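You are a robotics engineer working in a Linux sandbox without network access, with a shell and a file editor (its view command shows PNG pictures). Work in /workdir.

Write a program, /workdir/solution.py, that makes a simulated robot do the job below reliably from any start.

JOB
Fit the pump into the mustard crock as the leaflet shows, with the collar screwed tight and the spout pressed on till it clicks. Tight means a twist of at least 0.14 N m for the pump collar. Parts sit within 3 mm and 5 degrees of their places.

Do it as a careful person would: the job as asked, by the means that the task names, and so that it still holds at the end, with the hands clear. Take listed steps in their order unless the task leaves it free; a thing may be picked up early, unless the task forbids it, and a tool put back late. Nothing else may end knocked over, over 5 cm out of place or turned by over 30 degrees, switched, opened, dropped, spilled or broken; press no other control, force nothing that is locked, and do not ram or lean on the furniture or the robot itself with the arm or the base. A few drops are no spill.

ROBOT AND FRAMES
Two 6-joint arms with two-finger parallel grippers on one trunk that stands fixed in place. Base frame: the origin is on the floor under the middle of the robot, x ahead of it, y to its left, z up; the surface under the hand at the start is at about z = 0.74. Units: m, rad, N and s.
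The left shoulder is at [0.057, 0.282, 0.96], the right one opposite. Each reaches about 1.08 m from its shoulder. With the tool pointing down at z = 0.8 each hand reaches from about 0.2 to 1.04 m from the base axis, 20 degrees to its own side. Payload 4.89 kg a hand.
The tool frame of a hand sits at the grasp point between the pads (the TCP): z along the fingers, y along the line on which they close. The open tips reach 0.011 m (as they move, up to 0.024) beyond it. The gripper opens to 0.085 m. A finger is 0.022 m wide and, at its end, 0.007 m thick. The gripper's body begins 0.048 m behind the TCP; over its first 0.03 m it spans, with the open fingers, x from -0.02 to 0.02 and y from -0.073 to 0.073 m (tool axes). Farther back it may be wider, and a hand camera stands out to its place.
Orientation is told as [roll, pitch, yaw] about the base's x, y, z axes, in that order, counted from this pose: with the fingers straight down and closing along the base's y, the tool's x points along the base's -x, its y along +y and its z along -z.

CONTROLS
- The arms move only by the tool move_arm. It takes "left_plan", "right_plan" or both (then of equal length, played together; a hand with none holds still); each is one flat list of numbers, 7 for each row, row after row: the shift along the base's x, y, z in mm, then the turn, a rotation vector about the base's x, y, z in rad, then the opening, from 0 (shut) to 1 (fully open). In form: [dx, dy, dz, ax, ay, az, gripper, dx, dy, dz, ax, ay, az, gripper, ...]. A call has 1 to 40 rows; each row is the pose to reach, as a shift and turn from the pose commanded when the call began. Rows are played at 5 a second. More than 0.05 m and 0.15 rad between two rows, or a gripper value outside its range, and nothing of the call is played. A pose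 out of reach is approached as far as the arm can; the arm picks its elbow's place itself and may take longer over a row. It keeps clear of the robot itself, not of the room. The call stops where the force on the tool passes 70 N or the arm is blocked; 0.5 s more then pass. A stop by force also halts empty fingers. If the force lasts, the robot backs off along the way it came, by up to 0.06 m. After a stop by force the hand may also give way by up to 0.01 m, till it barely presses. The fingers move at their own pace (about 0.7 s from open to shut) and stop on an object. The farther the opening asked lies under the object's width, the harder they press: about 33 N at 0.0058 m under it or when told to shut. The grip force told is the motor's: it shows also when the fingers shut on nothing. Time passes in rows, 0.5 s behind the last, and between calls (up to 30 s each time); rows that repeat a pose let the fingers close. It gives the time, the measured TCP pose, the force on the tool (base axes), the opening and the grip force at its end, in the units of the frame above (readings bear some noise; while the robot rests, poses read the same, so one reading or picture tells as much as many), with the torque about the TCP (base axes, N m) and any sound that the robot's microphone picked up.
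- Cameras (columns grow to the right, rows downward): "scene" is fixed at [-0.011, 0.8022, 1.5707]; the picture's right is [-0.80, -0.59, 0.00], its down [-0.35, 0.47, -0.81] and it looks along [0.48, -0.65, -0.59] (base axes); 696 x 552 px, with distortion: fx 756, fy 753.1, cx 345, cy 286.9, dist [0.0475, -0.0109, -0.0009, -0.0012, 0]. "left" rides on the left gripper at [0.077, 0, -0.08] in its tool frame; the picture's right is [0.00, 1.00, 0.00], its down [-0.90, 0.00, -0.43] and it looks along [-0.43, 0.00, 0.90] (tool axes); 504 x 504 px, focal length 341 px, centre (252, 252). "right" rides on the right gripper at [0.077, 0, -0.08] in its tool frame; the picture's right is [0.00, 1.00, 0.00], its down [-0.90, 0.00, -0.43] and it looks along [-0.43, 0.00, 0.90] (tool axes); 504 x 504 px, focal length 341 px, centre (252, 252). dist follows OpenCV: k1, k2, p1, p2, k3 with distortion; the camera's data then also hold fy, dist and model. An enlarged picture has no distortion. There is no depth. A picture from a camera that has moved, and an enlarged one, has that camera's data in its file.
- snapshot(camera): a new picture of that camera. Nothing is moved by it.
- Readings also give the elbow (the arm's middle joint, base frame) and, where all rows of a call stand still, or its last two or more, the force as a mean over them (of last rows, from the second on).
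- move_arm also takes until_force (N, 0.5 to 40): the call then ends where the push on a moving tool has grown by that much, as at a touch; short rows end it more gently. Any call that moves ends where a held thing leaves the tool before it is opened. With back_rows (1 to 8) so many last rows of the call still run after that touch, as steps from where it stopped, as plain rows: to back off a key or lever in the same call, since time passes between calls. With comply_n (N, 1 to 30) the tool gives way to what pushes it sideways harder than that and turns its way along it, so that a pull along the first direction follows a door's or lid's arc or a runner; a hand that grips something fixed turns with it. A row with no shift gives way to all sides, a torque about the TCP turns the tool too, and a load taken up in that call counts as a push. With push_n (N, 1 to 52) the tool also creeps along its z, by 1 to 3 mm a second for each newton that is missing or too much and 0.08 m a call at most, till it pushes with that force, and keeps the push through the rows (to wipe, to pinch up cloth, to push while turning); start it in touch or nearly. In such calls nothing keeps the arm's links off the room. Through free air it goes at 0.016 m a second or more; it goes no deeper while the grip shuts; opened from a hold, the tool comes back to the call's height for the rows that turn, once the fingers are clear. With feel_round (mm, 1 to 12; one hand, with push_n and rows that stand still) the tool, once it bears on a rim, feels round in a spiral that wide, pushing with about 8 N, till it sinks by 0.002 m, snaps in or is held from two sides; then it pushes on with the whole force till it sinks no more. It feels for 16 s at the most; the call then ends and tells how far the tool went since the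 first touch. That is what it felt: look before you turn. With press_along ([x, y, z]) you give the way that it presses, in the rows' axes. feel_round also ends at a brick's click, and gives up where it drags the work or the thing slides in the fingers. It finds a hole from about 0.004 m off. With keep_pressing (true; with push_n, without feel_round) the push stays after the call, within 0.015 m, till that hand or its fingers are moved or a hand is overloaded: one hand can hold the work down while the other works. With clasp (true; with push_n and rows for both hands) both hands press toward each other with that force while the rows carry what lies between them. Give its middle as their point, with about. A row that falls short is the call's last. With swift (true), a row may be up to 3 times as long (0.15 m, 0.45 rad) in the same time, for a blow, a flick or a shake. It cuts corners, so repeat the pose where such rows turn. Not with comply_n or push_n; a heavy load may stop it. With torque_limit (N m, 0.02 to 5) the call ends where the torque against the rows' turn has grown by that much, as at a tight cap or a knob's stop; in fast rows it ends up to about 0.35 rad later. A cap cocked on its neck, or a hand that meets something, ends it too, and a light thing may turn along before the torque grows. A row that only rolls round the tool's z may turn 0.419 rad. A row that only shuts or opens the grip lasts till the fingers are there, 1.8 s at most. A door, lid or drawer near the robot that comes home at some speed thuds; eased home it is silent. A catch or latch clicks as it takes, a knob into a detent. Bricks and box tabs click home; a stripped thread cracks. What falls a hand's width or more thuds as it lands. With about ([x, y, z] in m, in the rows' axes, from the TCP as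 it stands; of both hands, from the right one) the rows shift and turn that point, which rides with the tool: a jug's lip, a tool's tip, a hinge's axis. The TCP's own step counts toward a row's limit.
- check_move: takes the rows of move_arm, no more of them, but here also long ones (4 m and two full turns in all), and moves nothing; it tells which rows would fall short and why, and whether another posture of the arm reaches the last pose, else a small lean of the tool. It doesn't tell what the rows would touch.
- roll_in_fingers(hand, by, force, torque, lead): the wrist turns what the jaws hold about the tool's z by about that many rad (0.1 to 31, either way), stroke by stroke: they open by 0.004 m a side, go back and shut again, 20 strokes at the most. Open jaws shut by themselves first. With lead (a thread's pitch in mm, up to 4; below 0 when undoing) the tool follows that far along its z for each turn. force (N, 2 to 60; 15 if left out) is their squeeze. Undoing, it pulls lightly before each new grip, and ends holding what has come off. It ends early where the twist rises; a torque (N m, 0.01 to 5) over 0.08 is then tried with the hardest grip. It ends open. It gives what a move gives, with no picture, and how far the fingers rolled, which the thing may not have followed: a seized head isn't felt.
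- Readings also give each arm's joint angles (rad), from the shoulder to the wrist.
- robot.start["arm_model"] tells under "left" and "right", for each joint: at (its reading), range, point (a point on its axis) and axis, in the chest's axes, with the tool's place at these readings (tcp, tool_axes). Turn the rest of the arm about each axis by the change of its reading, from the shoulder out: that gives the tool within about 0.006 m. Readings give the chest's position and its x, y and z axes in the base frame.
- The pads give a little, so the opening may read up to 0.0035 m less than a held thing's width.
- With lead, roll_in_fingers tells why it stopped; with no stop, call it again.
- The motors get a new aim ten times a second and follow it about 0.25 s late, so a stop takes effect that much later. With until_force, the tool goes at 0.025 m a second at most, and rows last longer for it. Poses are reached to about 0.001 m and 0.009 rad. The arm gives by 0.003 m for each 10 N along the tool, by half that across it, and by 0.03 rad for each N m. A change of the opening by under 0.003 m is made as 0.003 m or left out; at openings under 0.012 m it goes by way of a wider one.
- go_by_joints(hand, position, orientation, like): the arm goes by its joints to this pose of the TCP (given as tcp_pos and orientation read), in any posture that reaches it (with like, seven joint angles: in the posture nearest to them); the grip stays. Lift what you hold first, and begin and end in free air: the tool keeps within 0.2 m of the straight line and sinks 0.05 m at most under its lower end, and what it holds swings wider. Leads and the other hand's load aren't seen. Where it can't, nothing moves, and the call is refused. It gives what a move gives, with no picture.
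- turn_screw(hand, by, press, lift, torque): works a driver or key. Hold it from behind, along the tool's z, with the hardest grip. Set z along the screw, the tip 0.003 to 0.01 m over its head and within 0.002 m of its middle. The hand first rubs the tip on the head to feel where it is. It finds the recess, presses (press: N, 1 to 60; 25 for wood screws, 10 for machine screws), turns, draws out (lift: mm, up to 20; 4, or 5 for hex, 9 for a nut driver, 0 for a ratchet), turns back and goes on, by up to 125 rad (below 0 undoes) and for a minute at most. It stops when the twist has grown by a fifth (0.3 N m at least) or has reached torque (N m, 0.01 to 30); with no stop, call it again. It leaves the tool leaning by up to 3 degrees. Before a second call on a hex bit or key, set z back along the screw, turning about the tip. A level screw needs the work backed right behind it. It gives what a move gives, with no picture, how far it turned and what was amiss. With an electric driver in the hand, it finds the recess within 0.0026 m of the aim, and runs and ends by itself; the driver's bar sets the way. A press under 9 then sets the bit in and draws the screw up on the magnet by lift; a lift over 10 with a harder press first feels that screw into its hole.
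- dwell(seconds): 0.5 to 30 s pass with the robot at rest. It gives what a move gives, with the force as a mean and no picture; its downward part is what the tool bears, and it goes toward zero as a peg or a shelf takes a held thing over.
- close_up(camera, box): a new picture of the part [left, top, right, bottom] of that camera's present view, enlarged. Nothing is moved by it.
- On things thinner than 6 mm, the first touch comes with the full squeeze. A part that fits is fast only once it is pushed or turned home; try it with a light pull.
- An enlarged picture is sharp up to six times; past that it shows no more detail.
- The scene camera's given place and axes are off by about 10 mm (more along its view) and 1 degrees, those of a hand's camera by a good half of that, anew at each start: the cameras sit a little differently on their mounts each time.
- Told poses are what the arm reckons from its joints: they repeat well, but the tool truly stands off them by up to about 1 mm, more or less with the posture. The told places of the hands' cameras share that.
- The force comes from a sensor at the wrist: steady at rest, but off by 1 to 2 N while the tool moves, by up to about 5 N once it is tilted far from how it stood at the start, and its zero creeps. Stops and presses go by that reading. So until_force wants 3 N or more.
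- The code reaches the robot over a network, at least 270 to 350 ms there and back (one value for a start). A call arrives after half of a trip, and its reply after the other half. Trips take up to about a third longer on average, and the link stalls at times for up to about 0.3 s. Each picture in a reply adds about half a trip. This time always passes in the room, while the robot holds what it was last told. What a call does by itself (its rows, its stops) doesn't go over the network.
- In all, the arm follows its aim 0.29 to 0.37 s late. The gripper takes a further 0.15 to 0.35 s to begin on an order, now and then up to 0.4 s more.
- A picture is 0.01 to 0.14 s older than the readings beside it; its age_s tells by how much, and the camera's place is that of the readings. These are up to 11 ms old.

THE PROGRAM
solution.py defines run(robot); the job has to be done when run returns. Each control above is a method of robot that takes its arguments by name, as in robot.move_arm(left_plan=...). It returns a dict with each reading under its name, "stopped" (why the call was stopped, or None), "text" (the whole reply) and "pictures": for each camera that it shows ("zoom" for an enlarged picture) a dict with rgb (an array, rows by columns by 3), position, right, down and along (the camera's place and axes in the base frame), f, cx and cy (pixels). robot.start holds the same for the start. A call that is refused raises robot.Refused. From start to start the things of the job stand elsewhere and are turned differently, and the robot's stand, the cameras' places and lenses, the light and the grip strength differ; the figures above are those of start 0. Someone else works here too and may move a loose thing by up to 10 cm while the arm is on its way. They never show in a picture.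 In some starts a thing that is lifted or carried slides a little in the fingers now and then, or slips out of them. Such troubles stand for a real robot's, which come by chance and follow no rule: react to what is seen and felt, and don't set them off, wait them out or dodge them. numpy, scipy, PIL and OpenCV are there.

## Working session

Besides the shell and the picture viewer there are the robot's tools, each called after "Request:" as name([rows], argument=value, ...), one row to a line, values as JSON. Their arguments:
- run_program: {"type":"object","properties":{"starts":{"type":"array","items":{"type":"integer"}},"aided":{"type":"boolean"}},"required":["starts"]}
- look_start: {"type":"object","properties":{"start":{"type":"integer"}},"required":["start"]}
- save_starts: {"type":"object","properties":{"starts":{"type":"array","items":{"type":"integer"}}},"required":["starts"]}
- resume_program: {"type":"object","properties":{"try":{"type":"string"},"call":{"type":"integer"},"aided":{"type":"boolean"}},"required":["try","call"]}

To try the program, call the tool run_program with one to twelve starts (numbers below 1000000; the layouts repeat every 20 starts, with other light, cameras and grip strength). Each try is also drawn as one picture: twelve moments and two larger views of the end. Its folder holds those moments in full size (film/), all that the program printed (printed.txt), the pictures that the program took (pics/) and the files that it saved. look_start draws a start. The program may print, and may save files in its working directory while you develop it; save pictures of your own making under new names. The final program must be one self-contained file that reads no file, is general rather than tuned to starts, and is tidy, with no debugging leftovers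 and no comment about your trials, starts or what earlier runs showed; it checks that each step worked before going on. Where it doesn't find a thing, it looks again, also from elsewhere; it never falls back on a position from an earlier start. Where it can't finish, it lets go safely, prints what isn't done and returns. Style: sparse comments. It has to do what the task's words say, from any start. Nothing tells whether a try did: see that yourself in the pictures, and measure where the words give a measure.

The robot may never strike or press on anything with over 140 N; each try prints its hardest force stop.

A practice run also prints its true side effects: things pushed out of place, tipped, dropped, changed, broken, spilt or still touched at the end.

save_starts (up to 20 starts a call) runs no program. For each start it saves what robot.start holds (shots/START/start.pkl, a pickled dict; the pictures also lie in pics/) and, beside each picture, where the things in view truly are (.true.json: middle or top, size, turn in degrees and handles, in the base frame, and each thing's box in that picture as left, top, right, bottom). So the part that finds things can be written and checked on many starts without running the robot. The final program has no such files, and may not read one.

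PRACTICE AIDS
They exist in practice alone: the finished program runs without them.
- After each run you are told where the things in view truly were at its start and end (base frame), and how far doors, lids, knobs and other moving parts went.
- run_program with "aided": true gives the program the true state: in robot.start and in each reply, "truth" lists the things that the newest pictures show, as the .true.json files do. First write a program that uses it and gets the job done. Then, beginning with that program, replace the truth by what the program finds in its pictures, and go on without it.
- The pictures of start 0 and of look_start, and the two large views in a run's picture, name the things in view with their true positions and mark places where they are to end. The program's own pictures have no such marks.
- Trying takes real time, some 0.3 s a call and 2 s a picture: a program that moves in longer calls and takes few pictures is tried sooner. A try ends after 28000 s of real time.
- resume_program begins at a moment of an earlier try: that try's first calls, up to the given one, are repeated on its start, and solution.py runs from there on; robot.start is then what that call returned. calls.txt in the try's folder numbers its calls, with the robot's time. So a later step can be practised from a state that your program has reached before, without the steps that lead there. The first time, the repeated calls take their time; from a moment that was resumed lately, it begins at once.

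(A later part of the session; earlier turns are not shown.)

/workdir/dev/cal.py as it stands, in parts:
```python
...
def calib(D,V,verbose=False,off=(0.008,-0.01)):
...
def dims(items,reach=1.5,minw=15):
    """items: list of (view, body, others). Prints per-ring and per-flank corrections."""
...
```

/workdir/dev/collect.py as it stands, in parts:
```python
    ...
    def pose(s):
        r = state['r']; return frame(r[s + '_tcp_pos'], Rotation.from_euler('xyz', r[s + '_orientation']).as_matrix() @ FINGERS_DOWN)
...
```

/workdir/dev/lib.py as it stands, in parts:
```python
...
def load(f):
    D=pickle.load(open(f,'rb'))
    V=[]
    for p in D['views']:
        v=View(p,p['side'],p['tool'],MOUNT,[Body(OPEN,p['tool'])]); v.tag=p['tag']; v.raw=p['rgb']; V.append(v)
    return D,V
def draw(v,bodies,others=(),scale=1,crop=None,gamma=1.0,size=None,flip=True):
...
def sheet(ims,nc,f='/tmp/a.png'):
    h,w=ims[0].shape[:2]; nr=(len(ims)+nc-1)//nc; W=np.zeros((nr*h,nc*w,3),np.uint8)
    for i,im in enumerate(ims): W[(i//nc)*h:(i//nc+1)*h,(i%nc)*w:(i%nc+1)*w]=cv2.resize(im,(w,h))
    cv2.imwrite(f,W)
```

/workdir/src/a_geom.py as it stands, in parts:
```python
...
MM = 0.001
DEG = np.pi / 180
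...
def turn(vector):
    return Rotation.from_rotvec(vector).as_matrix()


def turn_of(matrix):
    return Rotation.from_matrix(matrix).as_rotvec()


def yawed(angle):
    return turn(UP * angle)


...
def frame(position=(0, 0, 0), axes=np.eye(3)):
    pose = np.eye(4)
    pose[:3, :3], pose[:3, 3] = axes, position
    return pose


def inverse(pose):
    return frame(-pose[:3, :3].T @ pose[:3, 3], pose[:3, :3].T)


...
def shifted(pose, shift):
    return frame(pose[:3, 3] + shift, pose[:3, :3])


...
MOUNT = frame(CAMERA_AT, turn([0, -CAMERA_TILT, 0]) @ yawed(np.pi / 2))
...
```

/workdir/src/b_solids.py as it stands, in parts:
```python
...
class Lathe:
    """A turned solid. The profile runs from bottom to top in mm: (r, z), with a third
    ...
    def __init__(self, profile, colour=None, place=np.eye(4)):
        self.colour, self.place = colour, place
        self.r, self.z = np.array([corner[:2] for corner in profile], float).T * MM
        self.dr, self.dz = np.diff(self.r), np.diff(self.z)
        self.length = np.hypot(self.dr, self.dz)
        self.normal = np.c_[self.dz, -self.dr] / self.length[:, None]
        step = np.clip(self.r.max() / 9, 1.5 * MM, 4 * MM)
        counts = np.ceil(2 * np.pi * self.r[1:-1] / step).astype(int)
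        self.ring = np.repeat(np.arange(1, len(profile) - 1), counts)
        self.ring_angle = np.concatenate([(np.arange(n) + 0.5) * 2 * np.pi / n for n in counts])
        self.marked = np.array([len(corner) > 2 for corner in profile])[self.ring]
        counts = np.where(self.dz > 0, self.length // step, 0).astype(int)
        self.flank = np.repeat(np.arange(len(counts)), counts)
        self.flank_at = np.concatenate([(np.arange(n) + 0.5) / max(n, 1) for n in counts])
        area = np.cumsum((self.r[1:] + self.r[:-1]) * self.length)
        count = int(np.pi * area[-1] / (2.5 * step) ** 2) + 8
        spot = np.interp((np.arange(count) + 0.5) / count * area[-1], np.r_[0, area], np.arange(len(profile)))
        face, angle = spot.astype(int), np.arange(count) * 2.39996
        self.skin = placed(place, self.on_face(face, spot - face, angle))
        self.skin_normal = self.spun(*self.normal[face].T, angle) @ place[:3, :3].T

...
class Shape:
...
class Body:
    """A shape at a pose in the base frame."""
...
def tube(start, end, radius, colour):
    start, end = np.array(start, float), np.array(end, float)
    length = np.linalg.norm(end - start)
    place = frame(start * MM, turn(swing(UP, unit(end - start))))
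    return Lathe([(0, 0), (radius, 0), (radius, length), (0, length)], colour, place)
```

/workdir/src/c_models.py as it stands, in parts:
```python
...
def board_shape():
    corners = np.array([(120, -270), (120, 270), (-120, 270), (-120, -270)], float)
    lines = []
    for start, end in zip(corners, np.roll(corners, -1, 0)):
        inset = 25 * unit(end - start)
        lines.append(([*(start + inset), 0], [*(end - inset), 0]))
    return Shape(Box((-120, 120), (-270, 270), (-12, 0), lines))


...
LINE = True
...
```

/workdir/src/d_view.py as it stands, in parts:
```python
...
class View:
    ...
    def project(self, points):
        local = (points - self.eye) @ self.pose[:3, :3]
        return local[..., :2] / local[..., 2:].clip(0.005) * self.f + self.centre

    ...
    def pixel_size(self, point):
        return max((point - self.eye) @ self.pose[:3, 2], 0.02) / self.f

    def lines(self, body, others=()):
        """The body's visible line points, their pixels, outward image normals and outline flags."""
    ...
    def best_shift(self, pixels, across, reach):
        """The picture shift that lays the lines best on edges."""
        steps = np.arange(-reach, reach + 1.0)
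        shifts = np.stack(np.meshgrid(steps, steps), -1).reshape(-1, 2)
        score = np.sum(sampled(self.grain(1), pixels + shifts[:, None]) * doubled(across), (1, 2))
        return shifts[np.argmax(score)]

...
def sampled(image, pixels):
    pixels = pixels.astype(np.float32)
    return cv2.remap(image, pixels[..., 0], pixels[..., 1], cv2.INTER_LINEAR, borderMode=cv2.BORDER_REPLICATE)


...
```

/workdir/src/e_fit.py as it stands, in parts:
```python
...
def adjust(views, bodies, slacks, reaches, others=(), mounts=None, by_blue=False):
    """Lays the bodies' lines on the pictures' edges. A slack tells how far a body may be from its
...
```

View /tmp/a.png

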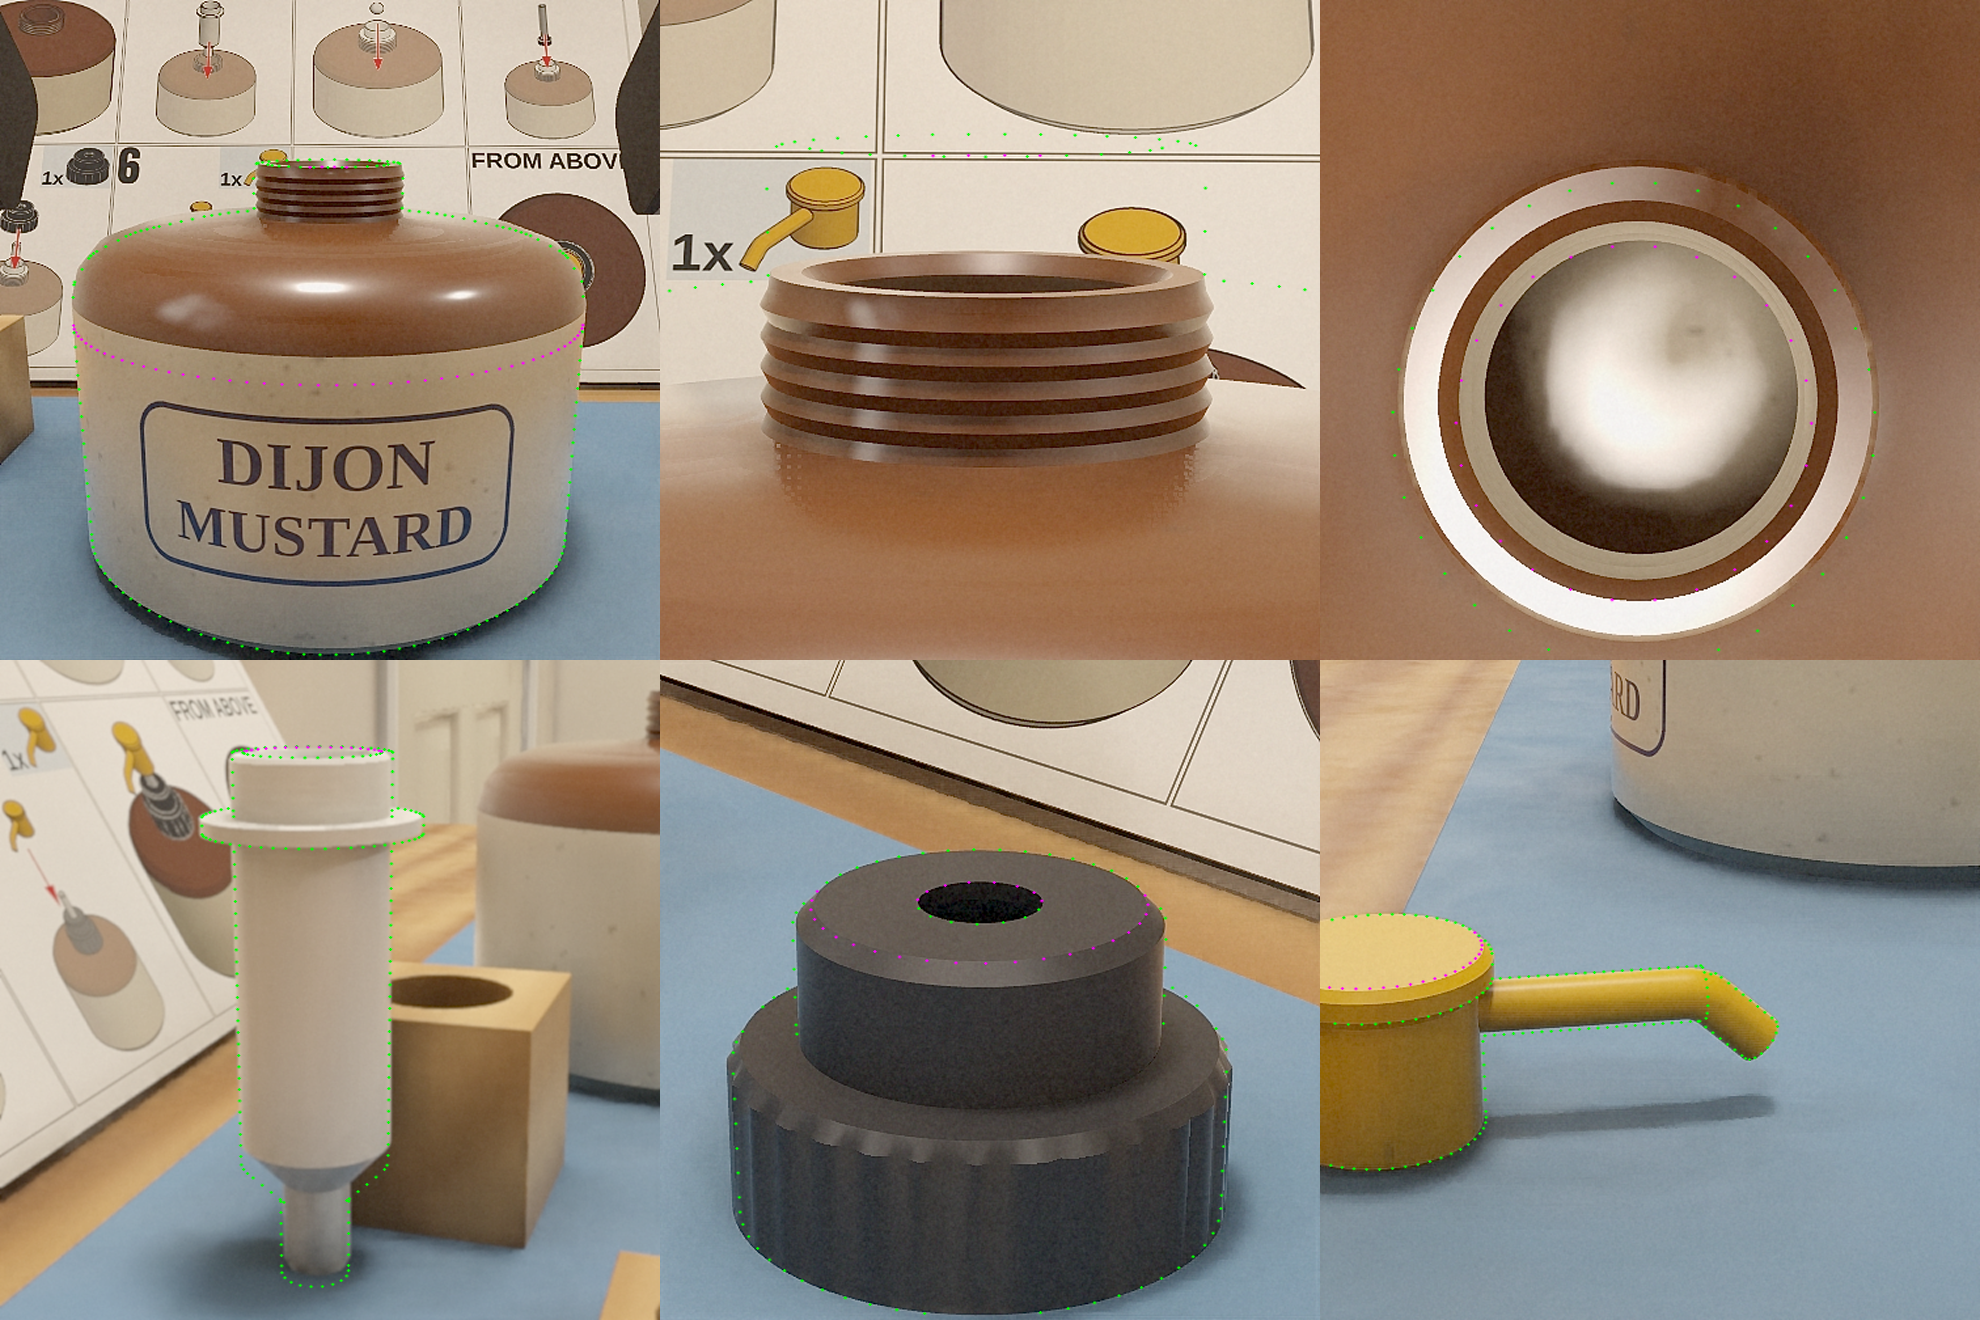

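```bash
cd /workdir && python3 - <<'E'
s=open('src/b_solids.py').read()
s=s.replace('''        step = np.clip(self.r.max() / 9, 1.5 * MM, 4 * MM)
        counts = np.ceil(2 * np.pi * self.r[1:-1] / step).astype(int)
''','''        steps = np.clip(self.r / 9, 1.5 * MM, 4 * MM)
        counts = np.ceil(2 * np.pi * self.r / steps).astype(int)[1:-1]
''').replace("self.length // step, 0)","self.length // steps[1:], 0)").replace("(2.5 * step) ** 2","(2.5 * steps.max()) ** 2")
open('src/b_solids.py','w').write(s)
s=open('src/c_models.py').read()
i=s.index("CROCK = ")
s=s[:i]+'''CROCK = Shape(Lathe([(0, 0), (70, 0), (75, 5), (75, 80, LINE), (74.2, 83.4), (72.6, 86.5), (70, 89.3), (66, 91.8), (60, 93.8),
                     (45, 97), (20.5, 100), (20.5, 101.5), (21.8, 103), (21.8, 113), (21, 115, LINE), (17.8, 115, LINE),
                     (16, 113, LINE), (16, 95), (0, 95)]))
BARREL = Shape(Lathe([(0, 0), (5.5, 0), (6.7, 1.5), (6.7, 19), (15, 27), (15, 92), (21, 92), (21, 95), (15, 95), (15, 106.5), (14.5, 107),
                      (13, 107, LINE), (13, 52), (0, 52)], 'white'))
BALL = Shape(Lathe([(8 * np.sin(a), 8 - 8 * np.cos(a)) for a in np.linspace(0, np.pi, 13)], 'steel'))
PLUNGER = Shape(Lathe([(0, 0), (11, 0), (12, 1), (12, 11), (11, 12), (0, 12)], 'black'),
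                Lathe([(0, 11), (6, 11), (6, 91), (4.7, 92, LINE), (0, 92)], 'steel'))
COLLAR = Shape(Lathe([(0, 16), (22.5, 16), (22.5, 0, LINE), (27, 0), (27, 18), (25.5, 20), (20, 20), (20, 33),
                      (18, 35, LINE), (6.7, 35, LINE), (6.7, 20), (0, 20)], 'black'))
SPOUT = Shape(Lathe([(0, 14), (6.2, 14), (6.2, 2), (8, 0, LINE), (16, 0), (16, 25), (18, 25), (18, 28.5), (16.5, 30, LINE),
                     (0, 30)], 'yellow'),
              tube((14, 0, 19), (52, 0, 19), 4.5, 'yellow'), tube((52, 0, 19), (62, 0, 10), 4, 'yellow'))
'''
s=s.replace("lines.append(([*(start + inset), 0], [*(end - inset), 0]))","lines.append(([*(start + inset), -1], [*(end - inset), -1]))")
open('src/c_models.py','w').write(s)
E
cat > dev/dims.py <<'E'
exec(open('/workdir/dev/cal.py').read().split("if __name__")[0])
SH={'pump barrel':BARREL,'valve ball':BALL,'pump plunger':PLUNGER,'pump collar':COLLAR,'pump spout':SPOUT}
it={n:[] for n in list(SH)+['crock']}; ims={n:[] for n in it}
for st in (7,8,9,16):
    D,V=load(f'runs/011_start{st}/data.pkl')
    (cr,bo),m,cv=calib(D,V,True); it['crock']+=[(v,cr,()) for v in cv]
    for n,sh in SH.items():
        t=D['truth'][n]; vs=[v for v in V if v.tag==n]
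        if t['tilt']: continue
        y=(t['yaw']-90)*DEG; P=np.array([*t['centre'][:2],t['foot_top_z'][0]])
        if sh is SPOUT: P-=0.0235*np.array([np.cos(y),np.sin(y),0])
        b=Body(sh,frame(P,yawed(y)))
        b,=adjust(vs,[b],[np.r_[[2*MM]*3,1e-5,1e-5,0.02]],(3,2,2,1.5,1,1,.7),others=[cr])
        print(n,(b.pose[:3,3]-P)/MM,end='; ')
        it[n]+=[(v,b,[cr]) for v in vs]; ims[n]+=[draw(v,[b],[cr],size=480,gamma=0.7,crop=sh.radius*1.05) for v in vs]
    print()
for n in sys.argv[1:]:
    n=[k for k in it if n in k][0]; print(n); dims(it[n],1.5 if n=='crock' else 1.0)
sheet(ims['pump barrel'][1:4]+ims['valve ball'][:2]+ims['pump plunger'][1:6]+ims['pump spout'][:2],4)
E
python3 dev/dims.py crock barrel plunger collar spout
```

```text
crock [ 0.01  1.26 -0.46] board [ -0.36 -10.03  -5.88] 0.23 view rms [0.27 0.32 0.5  0.02 0.02 0.01] l [ -0.11   3.39 -10.86] [-0.3   0.48 -0.2 ]r [1.15 2.3  3.  ] [ 0.1   0.33 -0.71]
crock [-0.02  1.29 -1.13] board [ -0.23 -10.03  -2.13] 0.15 view rms [0.12 0.2  0.42 0.02 0.01 0.01] l [ -0.26   1.43 -12.32] [-0.58  0.55 -0.08]r [1.33 2.13 2.24] [ 0.17  0.29 -0.63]
pump barrel [-1.33  1.8   0.96]; valve ball [-0.13  0.5  -2.34]; pump collar [-0.45  0.77  0.96]; pump spout [-0.23  0.78  1.5 ]; 
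crock [-0.33 -0.27 -0.89] board [-0.61 -9.99 -5.38] -0.08 view rms [0.24 0.43 0.65 0.03 0.02 0.01] l [-1.49 -2.63 -5.56] [0.02 0.69 0.22]r [ 1.   -2.18 -8.26] [ 0.49 -0.02  0.35]
crock [-0.31 -0.38 -1.56] board [-0.52 -9.99 -2.12] -0.03 view rms [0.17 0.29 0.35 0.02 0.01 0.01] l [-0.82 -1.51 -6.7 ] [0.21 0.6  0.14]r [ 1.87 -3.61 -8.4 ] [ 0.3  -0.16  0.28]
pump barrel [-1.12  0.37  0.89]; valve ball [-0.1  -0.31 -2.08]; pump plunger [-0.13 -0.24 -1.25]; pump collar [-1.32 -1.08  0.24]; pump spout [-1.38 -0.94  1.47]; 
crock [ 0.2  -0.09 -0.21] board [-0.02 -9.99 -1.42] -0.09 view rms [0.19 0.41 0.65 0.02 0.01 0.01] l [-0.25 -3.13  5.41] [ 0.2  -0.33 -0.49]r [-5.19  3.52 -1.32] [0.59 0.56 0.16]
crock [ 0.1  -0.12 -0.8 ] board [-0.16 -9.99 -0.32] -0.02 view rms [0.18 0.18 0.35 0.02 0.01 0.01] l [ 0.93 -2.47  5.06] [ 0.33 -0.51 -0.57]r [-4.54  1.85 -1.56] [0.35 0.43 0.05]
pump barrel [-0.68  0.81  2.03]; valve ball [ 0.46 -0.26 -1.62]; pump plunger [-0.07  0.01 -0.55]; pump collar [-0.64 -0.8   1.53]; 
crock [ 0.28  0.01 -0.69] board [-0.47 -9.98 -8.7 ] -0.09 view rms [0.38 0.54 0.67 0.03 0.02 0.01] l [ 8.74 -4.86 12.06] [0.32 0.34 0.21]r [-1.57  0.99  0.51] [ 0.8   1.01 -0.1 ]
crock [ 0.16 -0.07 -0.97] board [ 0.03 -9.98 -3.19] -0.04 view rms [0.25 0.23 0.33 0.02 0.02 0.01] l [ 9.47 -5.51  9.97] [0.26 0.27 0.13]r [-0.34 -1.94 -1.32] [ 0.38  0.76 -0.2 ]
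pump barrel [-0.85  1.06  1.96]; valve ball [ 0.9  -0.27 -1.7 ]; pump collar [-0.99 -0.4   1.24]; 
crock
  s0 ring  (70.0,0.0) n21 w0.80 d(-0.19,+0.21) rms 0.27
  s0 ring  (75.0,5.0) n2020 w0.87 d(+0.06,+0.46) rms 0.17
  s0 flank (75.0,5.0) n1687 w0.72 d(+0.08,+0.00) rms 0.36
  s0 ring  (75.0,80.0) n3009 w0.58 d(-0.11,-1.45) rms 0.31
  s0 ring  (74.2,83.4) n1193 w0.62 d(-0.30,+0.23) rms 0.41
  s0 ring  (72.6,86.5) n1135 w0.65 d(-0.10,+0.06) rms 0.45
  s0 ring  (70.0,89.3) n621 w0.57 d(+0.47,-0.27) rms 0.53
  s0 flank (70.0,89.3) n46 w0.68 d(+0.07,+0.00) rms 0.46
  s0 ring  (66.0,91.8) n316 w0.68 d(+0.08,-0.03) rms 0.50
  s0 ring  (21.8,103.0) n1053 w0.31 d(-0.01,-0.81) rms 0.81
  s0 flank (21.8,103.0) n448 w0.46 d(-0.10,+0.00) rms 0.58
  s0 ring  (21.8,113.0) n739 w0.56 d(-0.28,+0.48) rms 0.34
  s0 ring  (21.0,115.0) n3192 w0.59 d(+0.04,-0.01) rms 0.40
  s0 ring  (17.8,115.0) n3192 w0.66 d(-0.07,+0.32) rms 0.37
  s0 ring  (16.0,113.0) n2807 w0.66 d(+0.13,-0.04) rms 0.41
pump barrel
  s0 ring  (6.7,1.5) n112 w0.74 d(+0.04,+0.26) rms 0.14
  s0 flank (6.7,1.5) n80 w0.60 d(+0.29,+0.00) rms 0.08
  s0 ring  (15.0,27.0) n217 w0.62 d(+0.21,+0.90) rms 0.14
  s0 flank (15.0,27.0) n490 w0.48 d(+0.37,+0.00) rms 0.13
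  s0 ring  (21.0,92.0) n253 w0.49 d(+0.10,-0.23) rms 0.21
  s0 ring  (21.0,95.0) n305 w0.57 d(+0.24,+0.08) rms 0.18
  s0 flank (15.0,95.0) n144 w0.39 d(+0.06,+0.00) rms 0.32
  s0 ring  (15.0,106.5) n286 w0.66 d(-0.08,+0.10) rms 0.21
  s0 ring  (14.5,107.0) n113 w0.94 d(+0.06,-0.04) rms 0.06
  s0 ring  (13.0,107.0) n660 w0.61 d(+0.12,-0.08) rms 0.24
pump plunger
  s0 ring  (12.0,1.0) n130 w0.95 d(-0.03,+0.09) rms 0.05
  s0 flank (12.0,1.0) n72 w0.93 d(-0.03,+0.00) rms 0.09
  s0 ring  (12.0,11.0) n117 w0.88 d(-0.02,-0.32) rms 0.08
  s1 flank (6.0,11.0) n624 w0.83 d(-0.01,+0.00) rms 0.12
  s1 ring  (6.0,91.0) n78 w0.77 d(-0.01,-0.22) rms 0.13
  s1 ring  (4.7,92.0) n120 w0.83 d(-0.06,+0.14) rms 0.11
pump collar
  s0 ring  (27.0,0.0) n210 w0.43 d(+0.33,-0.27) rms 0.20
  s0 flank (27.0,0.0) n96 w0.45 d(+0.28,+0.00) rms 0.33
  s0 ring  (27.0,18.0) n338 w0.59 d(+0.10,-0.07) rms 0.31
  s0 ring  (20.0,20.0) n27 w0.83 d(-0.05,+0.02) rms 0.11
  s0 flank (20.0,20.0) n120 w0.84 d(-0.07,+0.00) rms 0.08
  s0 ring  (20.0,33.0) n379 w0.74 d(-0.06,-0.04) rms 0.09
  s0 ring  (18.0,35.0) n684 w0.71 d(-0.08,+0.15) rms 0.11
  s0 ring  (6.7,35.0) n348 w0.92 d(-0.02,+0.17) rms 0.06
pump spout
  s0 ring  (16.0,0.0) n111 w0.85 d(-0.04,+0.22) rms 0.07
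  s0 flank (16.0,0.0) n62 w0.90 d(-0.03,+0.00) rms 0.10
  s0 ring  (18.0,25.0) n126 w0.53 d(+0.28,+0.03) rms 0.15
  s0 ring  (18.0,28.5) n194 w0.72 d(+0.28,-0.32) rms 0.13
  s0 ring  (16.5,30.0) n342 w0.45 d(+0.38,-0.26) rms 0.15
  s1 flank (4.5,0.0) n256 w0.49 d(-0.38,+0.00) rms 0.12
  s2 flank (4.0,0.0) n83 w0.90 d(+0.06,+0.00) rms 0.10
  s2 ring  (4.0,13.45) n51 w0.86 d(-0.05,-0.10) rms 0.11
```

View /tmp/a.png

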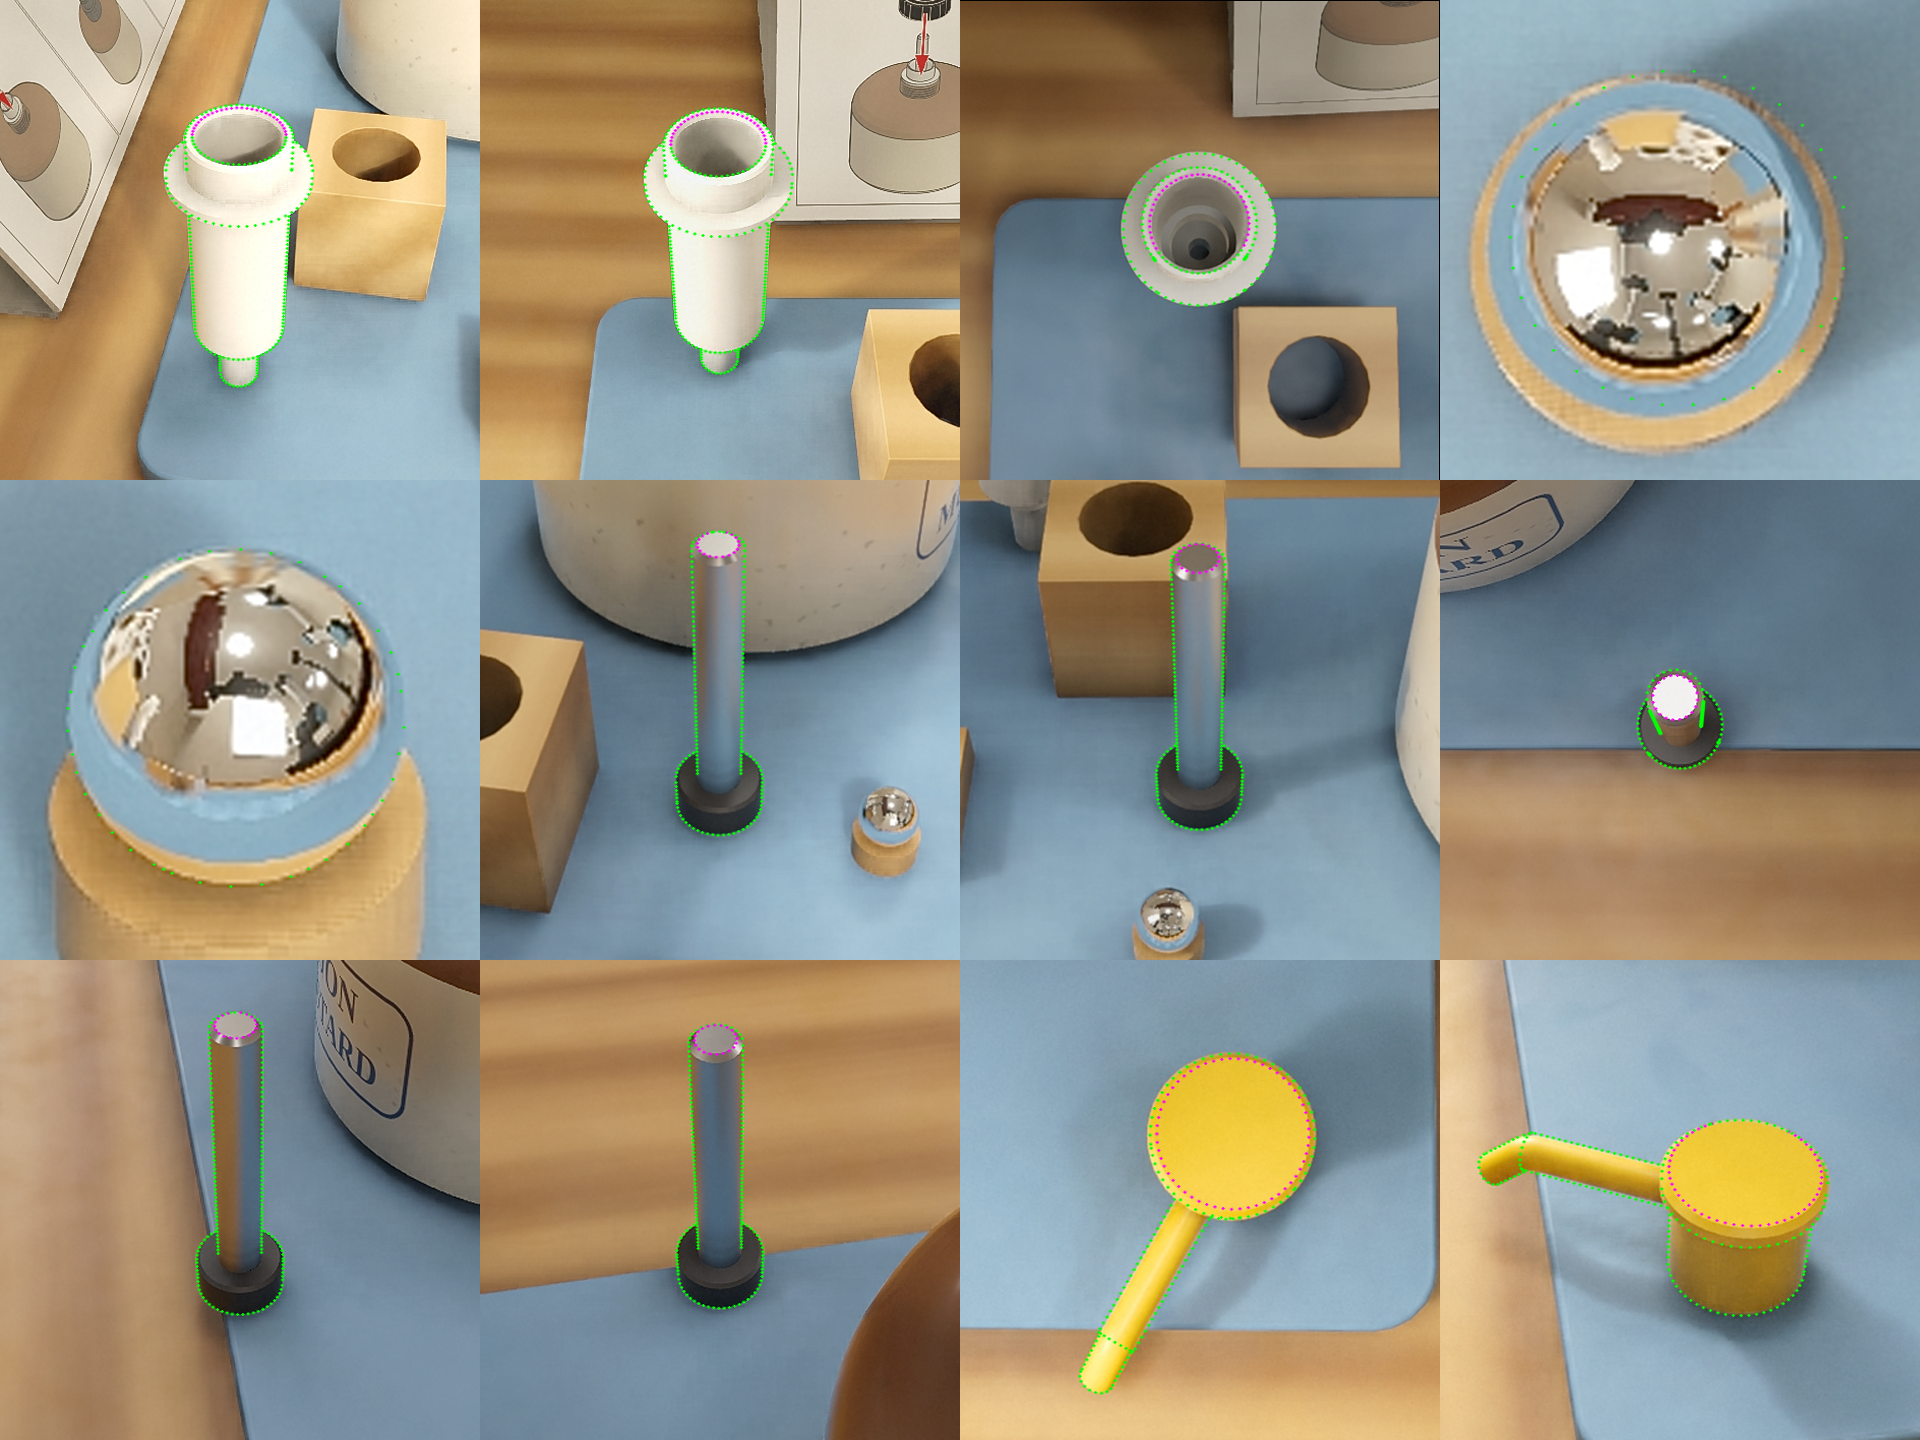

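```bash
cd /workdir && python3 - <<'E'
s=open('src/c_models.py').read()
i=s.index("CROCK = ")
s=s[:i]+'''CROCK = Shape(Lathe([(0, 0), (70, 0), (75, 5), (75, 78, LINE), (74.8, 80.5), (73.9, 83.4), (72.5, 86.4), (70.3, 89), (66, 91.8), (60, 93.8),
                     (45, 97), (20.5, 100), (20.5, 101.5), (21.7, 103), (21.7, 113), (21, 115, LINE), (17.7, 115, LINE),
                     (16.1, 113, LINE), (16.1, 95), (0, 95)]))
BARREL = Shape(Lathe([(0, 0), (5.5, 0), (6.9, 1.5), (6.9, 20), (15.2, 28), (15.2, 92), (21.1, 92), (21.1, 95), (15.1, 95), (15.1, 106.5), (14.5, 107),
                      (13.1, 107, LINE), (13.1, 52), (0, 52)], 'white'))
BALL = Shape(Lathe([(8 * np.sin(a), 8 - 8 * np.cos(a)) for a in np.linspace(0, np.pi, 13)], 'steel'))
PLUNGER = Shape(Lathe([(0, 0), (11, 0), (12, 1), (12, 10.7), (11, 12), (0, 12)], 'black'),
                Lathe([(0, 11), (6, 11), (6, 90.6), (4.6, 92, LINE), (0, 92)], 'steel'))
COLLAR = Shape(Lathe([(0, 16), (22.5, 16), (22.5, 0, LINE), (27.3, 0), (27.3, 18), (25.5, 20), (20, 20), (20, 33),
                      (18, 35, LINE), (6.7, 35, LINE), (6.7, 20), (0, 20)], 'black'))
SPOUT = Shape(Lathe([(0, 14), (6.2, 14), (6.2, 2), (8, 0, LINE), (16, 0), (16, 25), (18.2, 25), (18.2, 28.3), (17, 30, LINE),
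                     (0, 30)], 'yellow'),
              tube((14, 0, 19), (52, 0, 19), 4.1, 'yellow'), tube((51, 0, 19.5), (62, 0, 10), 4, 'yellow'))
'''
s=s.replace("(-12, 0), lines","(-12, -1), lines")
open('src/c_models.py','w').write(s)
E
python3 dev/dims.py crock barrel spout | cut -c1-200
cat > dev/t2.py <<'E'
exec(open('/workdir/dev/cal.py').read().split("if __name__")[0])
D,V=load(f'runs/011_start9/data.pkl'); (cr,bo),m,cv=calib(D,V)
c=bo.pose[:3,3]
def ortho(v,z,x0,x1,y0,y1,res=0.2):
    xs=np.arange(x1,x0,-res); ys=np.arange(y1,y0,-res); X,Y=np.meshgrid(xs,ys,indexing='ij')
    im=sampled(v.raw,v.project(np.dstack([c[0]+X*MM,c[1]+Y*MM,0*X+z])))[:,:,::-1].copy()
    for x in range(x0,x1,10):
        for y in range(y0,y1,10): cv2.circle(im,(int((y1-y)/res),int((x1-x)/res)),3 if x%50==0 and y%50==0 else 1,(0,0,255),-1)
    return im
sheet([ortho(V[0],0.802,-100,100,100,270,.35),ortho(V[1],0.802,-100,100,100,270,.35),ortho(V[0],0.770,-100,100,100,270,.35),ortho(V[1],0.770,-100,100,100,270,.35)],4)
E
python3 dev/t2.py
```

```text
crock [-0.    1.15 -0.26] board [-0.21  1.25 -2.76] 0.15 view rms [0.27 0.27 0.33 0.03 0.03 0.04] l [ -0.14   2.08 -11.35] [-0.54  0.5  -0.07]r [1.3  2.3  3.23] [ 0.13  0.29 -0.69]
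crock [ 0.02  1.3  -0.35] board [-0.19  1.57 -0.47] 0.06 view rms [0.18 0.19 0.2  0.02 0.03 0.02] l [  0.36   1.21 -13.09] [-0.68  0.45  0.  ]r [1.3  1.79 1.5 ] [ 0.05  0.29 -0.63]
pump barrel [-1.35  2.04  1.52]; valve ball [-0.14  0.63 -1.92]; pump collar [-0.34  0.79  1.25]; pump spout [-0.13  0.89  1.46]; 
crock [-0.33 -0.2  -0.46] board [-0.45 -0.56 -2.27] -0.03 view rms [0.19 0.27 0.24 0.03 0.03 0.03] l [-1.29 -1.41 -6.28] [0.18 0.67 0.18]r [ 1.38 -3.55 -7.92] [ 0.25 -0.08  0.21]
crock [-0.25 -0.34 -0.76] board [-0.42 -0.42 -0.71] -0.04 view rms [0.21 0.23 0.27 0.03 0.03 0.02] l [-0.93 -1.67 -7.41] [0.13 0.63 0.18]r [ 1.46 -3.77 -9.19] [ 0.22 -0.1   0.22]
pump barrel [-1.13  0.57  1.44]; valve ball [-0.   -0.28 -1.74]; pump plunger [-0.12 -0.18 -0.64]; pump collar [-1.24 -1.25  0.89]; pump spout [-1.17 -1.01  1.3 ]; 
crock [ 0.23 -0.06  0.41] board [-0.06 -0.07 -1.06] -0.08 view rms [0.22 0.21 0.26 0.02 0.02 0.03] l [ 0.07 -2.55  5.32] [ 0.26 -0.37 -0.49]r [-5.08  1.93 -1.59] [0.28 0.54 0.07]
crock [ 0.14 -0.11 -0.06] board [-0.05 -0.09  0.05] -0.03 view rms [0.19 0.2  0.18 0.02 0.02 0.02] l [ 0.51 -2.77  4.59] [ 0.23 -0.42 -0.5 ]r [-5.09  1.61 -2.34] [0.26 0.53 0.04]
pump barrel [-0.68  0.79  2.26]; valve ball [ 0.52 -0.26 -1.37]; pump plunger [ 0.07 -0.12  0.13]; pump collar [-0.58 -0.93  2.  ]; 
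crock [ 0.15 -0.03 -0.52] board [-0.08 -0.08 -3.85] -0.04 view rms [0.31 0.42 0.48 0.04 0.03 0.04] l [ 9.01 -5.23 11.86] [0.29 0.3  0.18]r [-1.19 -2.04  0.43] [ 0.33  0.92 -0.19]
crock [ 0.21 -0.06 -0.06] board [ 0.04  0.05 -0.23] -0.02 view rms [0.24 0.22 0.19 0.02 0.03 0.03] l [ 9.57 -5.87  9.24] [0.13 0.26 0.17]r [-1.01 -2.62 -2.24] [ 0.2   0.88 -0.19]
pump barrel [-0.69  1.03  2.09]; valve ball [ 0.99 -0.25 -1.38]; pump collar [-0.94 -0.59  1.86]; 
crock
  s0 ring  (70.0,0.0) n26 w0.84 d(-0.09,+0.14) rms 0.28
  s0 ring  (75.0,5.0) n2020 w0.90 d(+0.09,+0.30) rms 0.15
  s0 flank (75.0,5.0) n1691 w0.70 d(+0.14,+0.00) rms 0.37
  s0 ring  (75.0,78.0) n2250 w0.87 d(-0.12,-0.20) rms 0.22
  s0 ring  (74.8,80.5) n1072 w0.62 d(-0.36,+0.22) rms 0.31
  s0 ring  (73.9,83.4) n735 w0.67 d(-0.06,-0.00) rms 0.41
  s0 ring  (72.5,86.4) n1217 w0.63 d(-0.18,+0.24) rms 0.47
  s0 ring  (70.3,89.0) n578 w0.55 d(+0.25,-0.06) rms 0.55
  s0 flank (70.3,89.0) n48 w0.68 d(-0.12,+0.00) rms 0.43
  s0 ring  (66.0,91.8) n416 w0.68 d(+0.03,+0.02) rms 0.47
  s0 ring  (21.7,103.0) n1028 w0.30 d(+0.01,-0.52) rms 0.84
  s0 flank (21.7,103.0) n448 w0.44 d(-0.07,+0.00) rms 0.62
  s0 ring  (21.7,113.0) n673 w0.59 d(-0.24,+0.51) rms 0.35
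  s0 ring  (21.0,115.0) n3192 w0.60 d(+0.06,-0.12) rms 0.38
  s0 ring  (17.7,115.0) n3192 w0.70 d(+0.01,+0.23) rms 0.35
  s0 ring  (16.1,113.0) n2768 w0.68 d(+0.08,-0.16) rms 0.40
pump barrel
  s0 ring  (6.9,1.5) n112 w0.55 d(-0.14,+0.39) rms 0.17
  s0 flank (6.9,1.5) n92 w0.78 d(+0.11,+0.00) rms 0.07
  s0 ring  (15.2,28.0) n216 w0.84 d(+0.15,+0.34) rms 0.10
  s0 flank (15.2,28.0) n466 w0.69 d(+0.23,+0.00) rms 0.08
  s0 ring  (21.1,92.0) n255 w0.54 d(+0.09,-0.20) rms 0.16
  s0 flank (21.1,92.0) n24 w0.69 d(+0.18,+0.00) rms 0.11
  s0 ring  (21.1,95.0) n303 w0.62 d(+0.21,+0.10) rms 0.15
  s0 flank (15.1,95.0) n144 w0.39 d(+0.06,+0.00) rms 0.32
  s0 ring  (15.1,106.5) n330 w0.68 d(-0.14,+0.15) rms 0.19
  s0 ring  (14.5,107.0) n68 w0.92 d(+0.08,+0.02) rms 0.04
  s0 ring  (13.1,107.0) n660 w0.67 d(+0.11,-0.05) rms 0.20
pump spout
  s0 ring  (16.0,0.0) n110 w0.92 d(-0.02,+0.16) rms 0.05
  s0 flank (16.0,0.0) n61 w0.92 d(+0.01,+0.00) rms 0.09
  s0 ring  (18.2,25.0) n125 w0.70 d(+0.15,-0.01) rms 0.10
  s0 ring  (18.2,28.3) n156 w0.75 d(+0.24,-0.23) rms 0.08
  s0 ring  (17.0,30.0) n342 w0.71 d(+0.02,-0.19) rms 0.16
  s1 flank (4.1,0.0) n253 w0.94 d(+0.00,+0.00) rms 0.08
  s2 flank (4.0,0.0) n97 w0.82 d(+0.10,+0.00) rms 0.14
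  s2 ring  (4.0,14.53) n52 w0.92 d(+0.03,+0.01) rms 0.08
```

View /tmp/a.png

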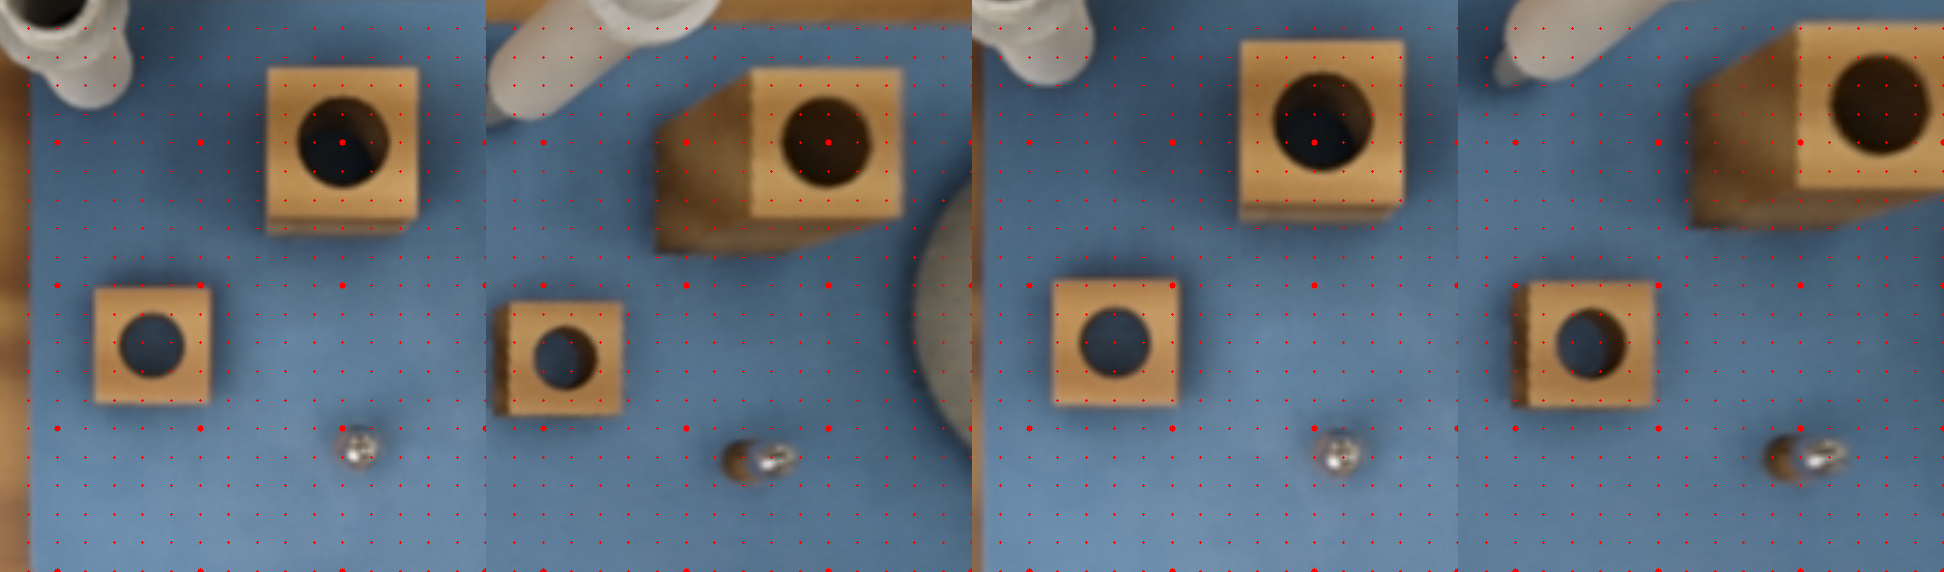

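```bash
cd /workdir && cat > dev/t2.py <<'E'
exec(open('/workdir/dev/cal.py').read().split("if __name__")[0])
SH={'pump barrel':BARREL,'pump plunger':PLUNGER,'pump collar':COLLAR,'pump spout':SPOUT}
for st in (8,9):
  for told in (0,1):
    D,V=load(f'runs/011_start{st}/data.pkl')
    if told:
        for p,v in zip(D['views'],V):
            axes=turn(turn_of(np.column_stack([p[a] for a in ('right','down','along')]))); v.tool=frame(p['position'],axes)@inverse(MOUNT)
    (cr,bo),m,cv=calib(D,V,False); print(st,'told' if told else 'tcp',np.sqrt((adjust.blocks[2:-2]**2).mean(0))*np.r_[[1e3]*3,[57]*3],(cr.pose[:3,3]-D['truth']['mustard crock']['centre'])[:2]/MM)
    for n,sh in SH.items():
        t=D['truth'][n]; vs=[v for v in V if v.tag==n]
        if t['tilt']: continue
        y=(t['yaw']-90)*DEG; P=np.array([*t['centre'][:2],t['foot_top_z'][0]])
        if sh is SPOUT: P-=0.0235*np.array([np.cos(y),np.sin(y),0])
        b=Body(sh,frame(P,yawed(y))); o=f'  {n:13s}'
        for v in vs:
            _,px,ac,_=v.lines(b); s=v.best_shift(px,ac,20); c=Body(b.shape,shifted(b.pose,v.pose[:3,:2]@s*v.pixel_size(b.middle)))
            keep=v.pose; c,=adjust([v],[c],[np.r_[[20*MM]*3,1e-5,1e-5,0.02]],(1.5,1,1,.7),others=[cr]); v.pose=keep
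            o+=f" {(c.pose[:3,3]-P)@v.pose[:3,:3]/MM}"
        print(o)
E
python3 dev/t2.py
```

```text
8 tcp [0.21 0.23 0.27 0.03 0.03 0.02] [-0.25 -0.34]
  pump barrel   [-0.31 -0.41 -2.66] [-0.18 -1.12 -2.99] [-0.06 -0.92 -3.33]
  pump plunger  [-0.16 -0.58 -0.67] [-0.17 -0.02  1.48] [ 0.16 -0.29  1.15]
  pump collar   [-0.86 -0.71 -1.27] [ 0.49 -1.32 -3.18] [-0.54 -1.05 -2.81]
  pump spout    [-0.82 -0.71 -3.07] [ 0.45 -0.67 -1.66] [-0.72 -0.6  -2.53]
8 told [0.29 0.22 0.28 0.02 0.02 0.02] [-0.39 -0.44]
  pump barrel   [-0.75 -0.6  -3.34] [ 0.   -0.07 -3.26] [-0.55 -0.64 -4.2 ]
  pump plunger  [-0.56 -0.13 -0.99] [-0.08  0.35  0.83] [-0.58 -0.26  0.18]
  pump collar   [-0.79 -0.81 -2.1 ] [ 0.37 -0.77 -3.77] [-0.6  -0.72 -4.03]
  pump spout    [-0.94 -0.72 -4.14] [ 0.63  0.13 -2.18] [-0.78 -0.15 -3.44]
9 tcp [0.19 0.2  0.18 0.02 0.02 0.02] [ 0.14 -0.11]
  pump barrel   [ 0.23  0.16 -4.05] [ 0.51 -0.74 -3.5 ] [-0.33 -0.38 -4.06]
  pump plunger  [-0.47 -0.22 -0.44] [-0.39  0.06 -0.38] [-0.3   0.01  0.12]
  pump collar   [-0.24  0.05 -2.21] [-0.38 -0.14 -3.79] [-0.49 -0.1  -3.82]
9 told [0.37 0.35 0.33 0.03 0.03 0.02] [ 0.03 -0.73]
  pump barrel   [-0.66 -0.1  -4.19] [ 0.63  0.15 -3.17] [-0.97 -0.28 -3.91]
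  pump plunger  [-0.72 -0.46 -1.04] [ 0.23 -0.19 -0.74] [ 0.22  0.85 -0.02]
  pump collar   [-0.71 -0.43 -2.36] [ 0.18 -0.31 -3.9 ] [-0.95 -0.43 -4.19]
```

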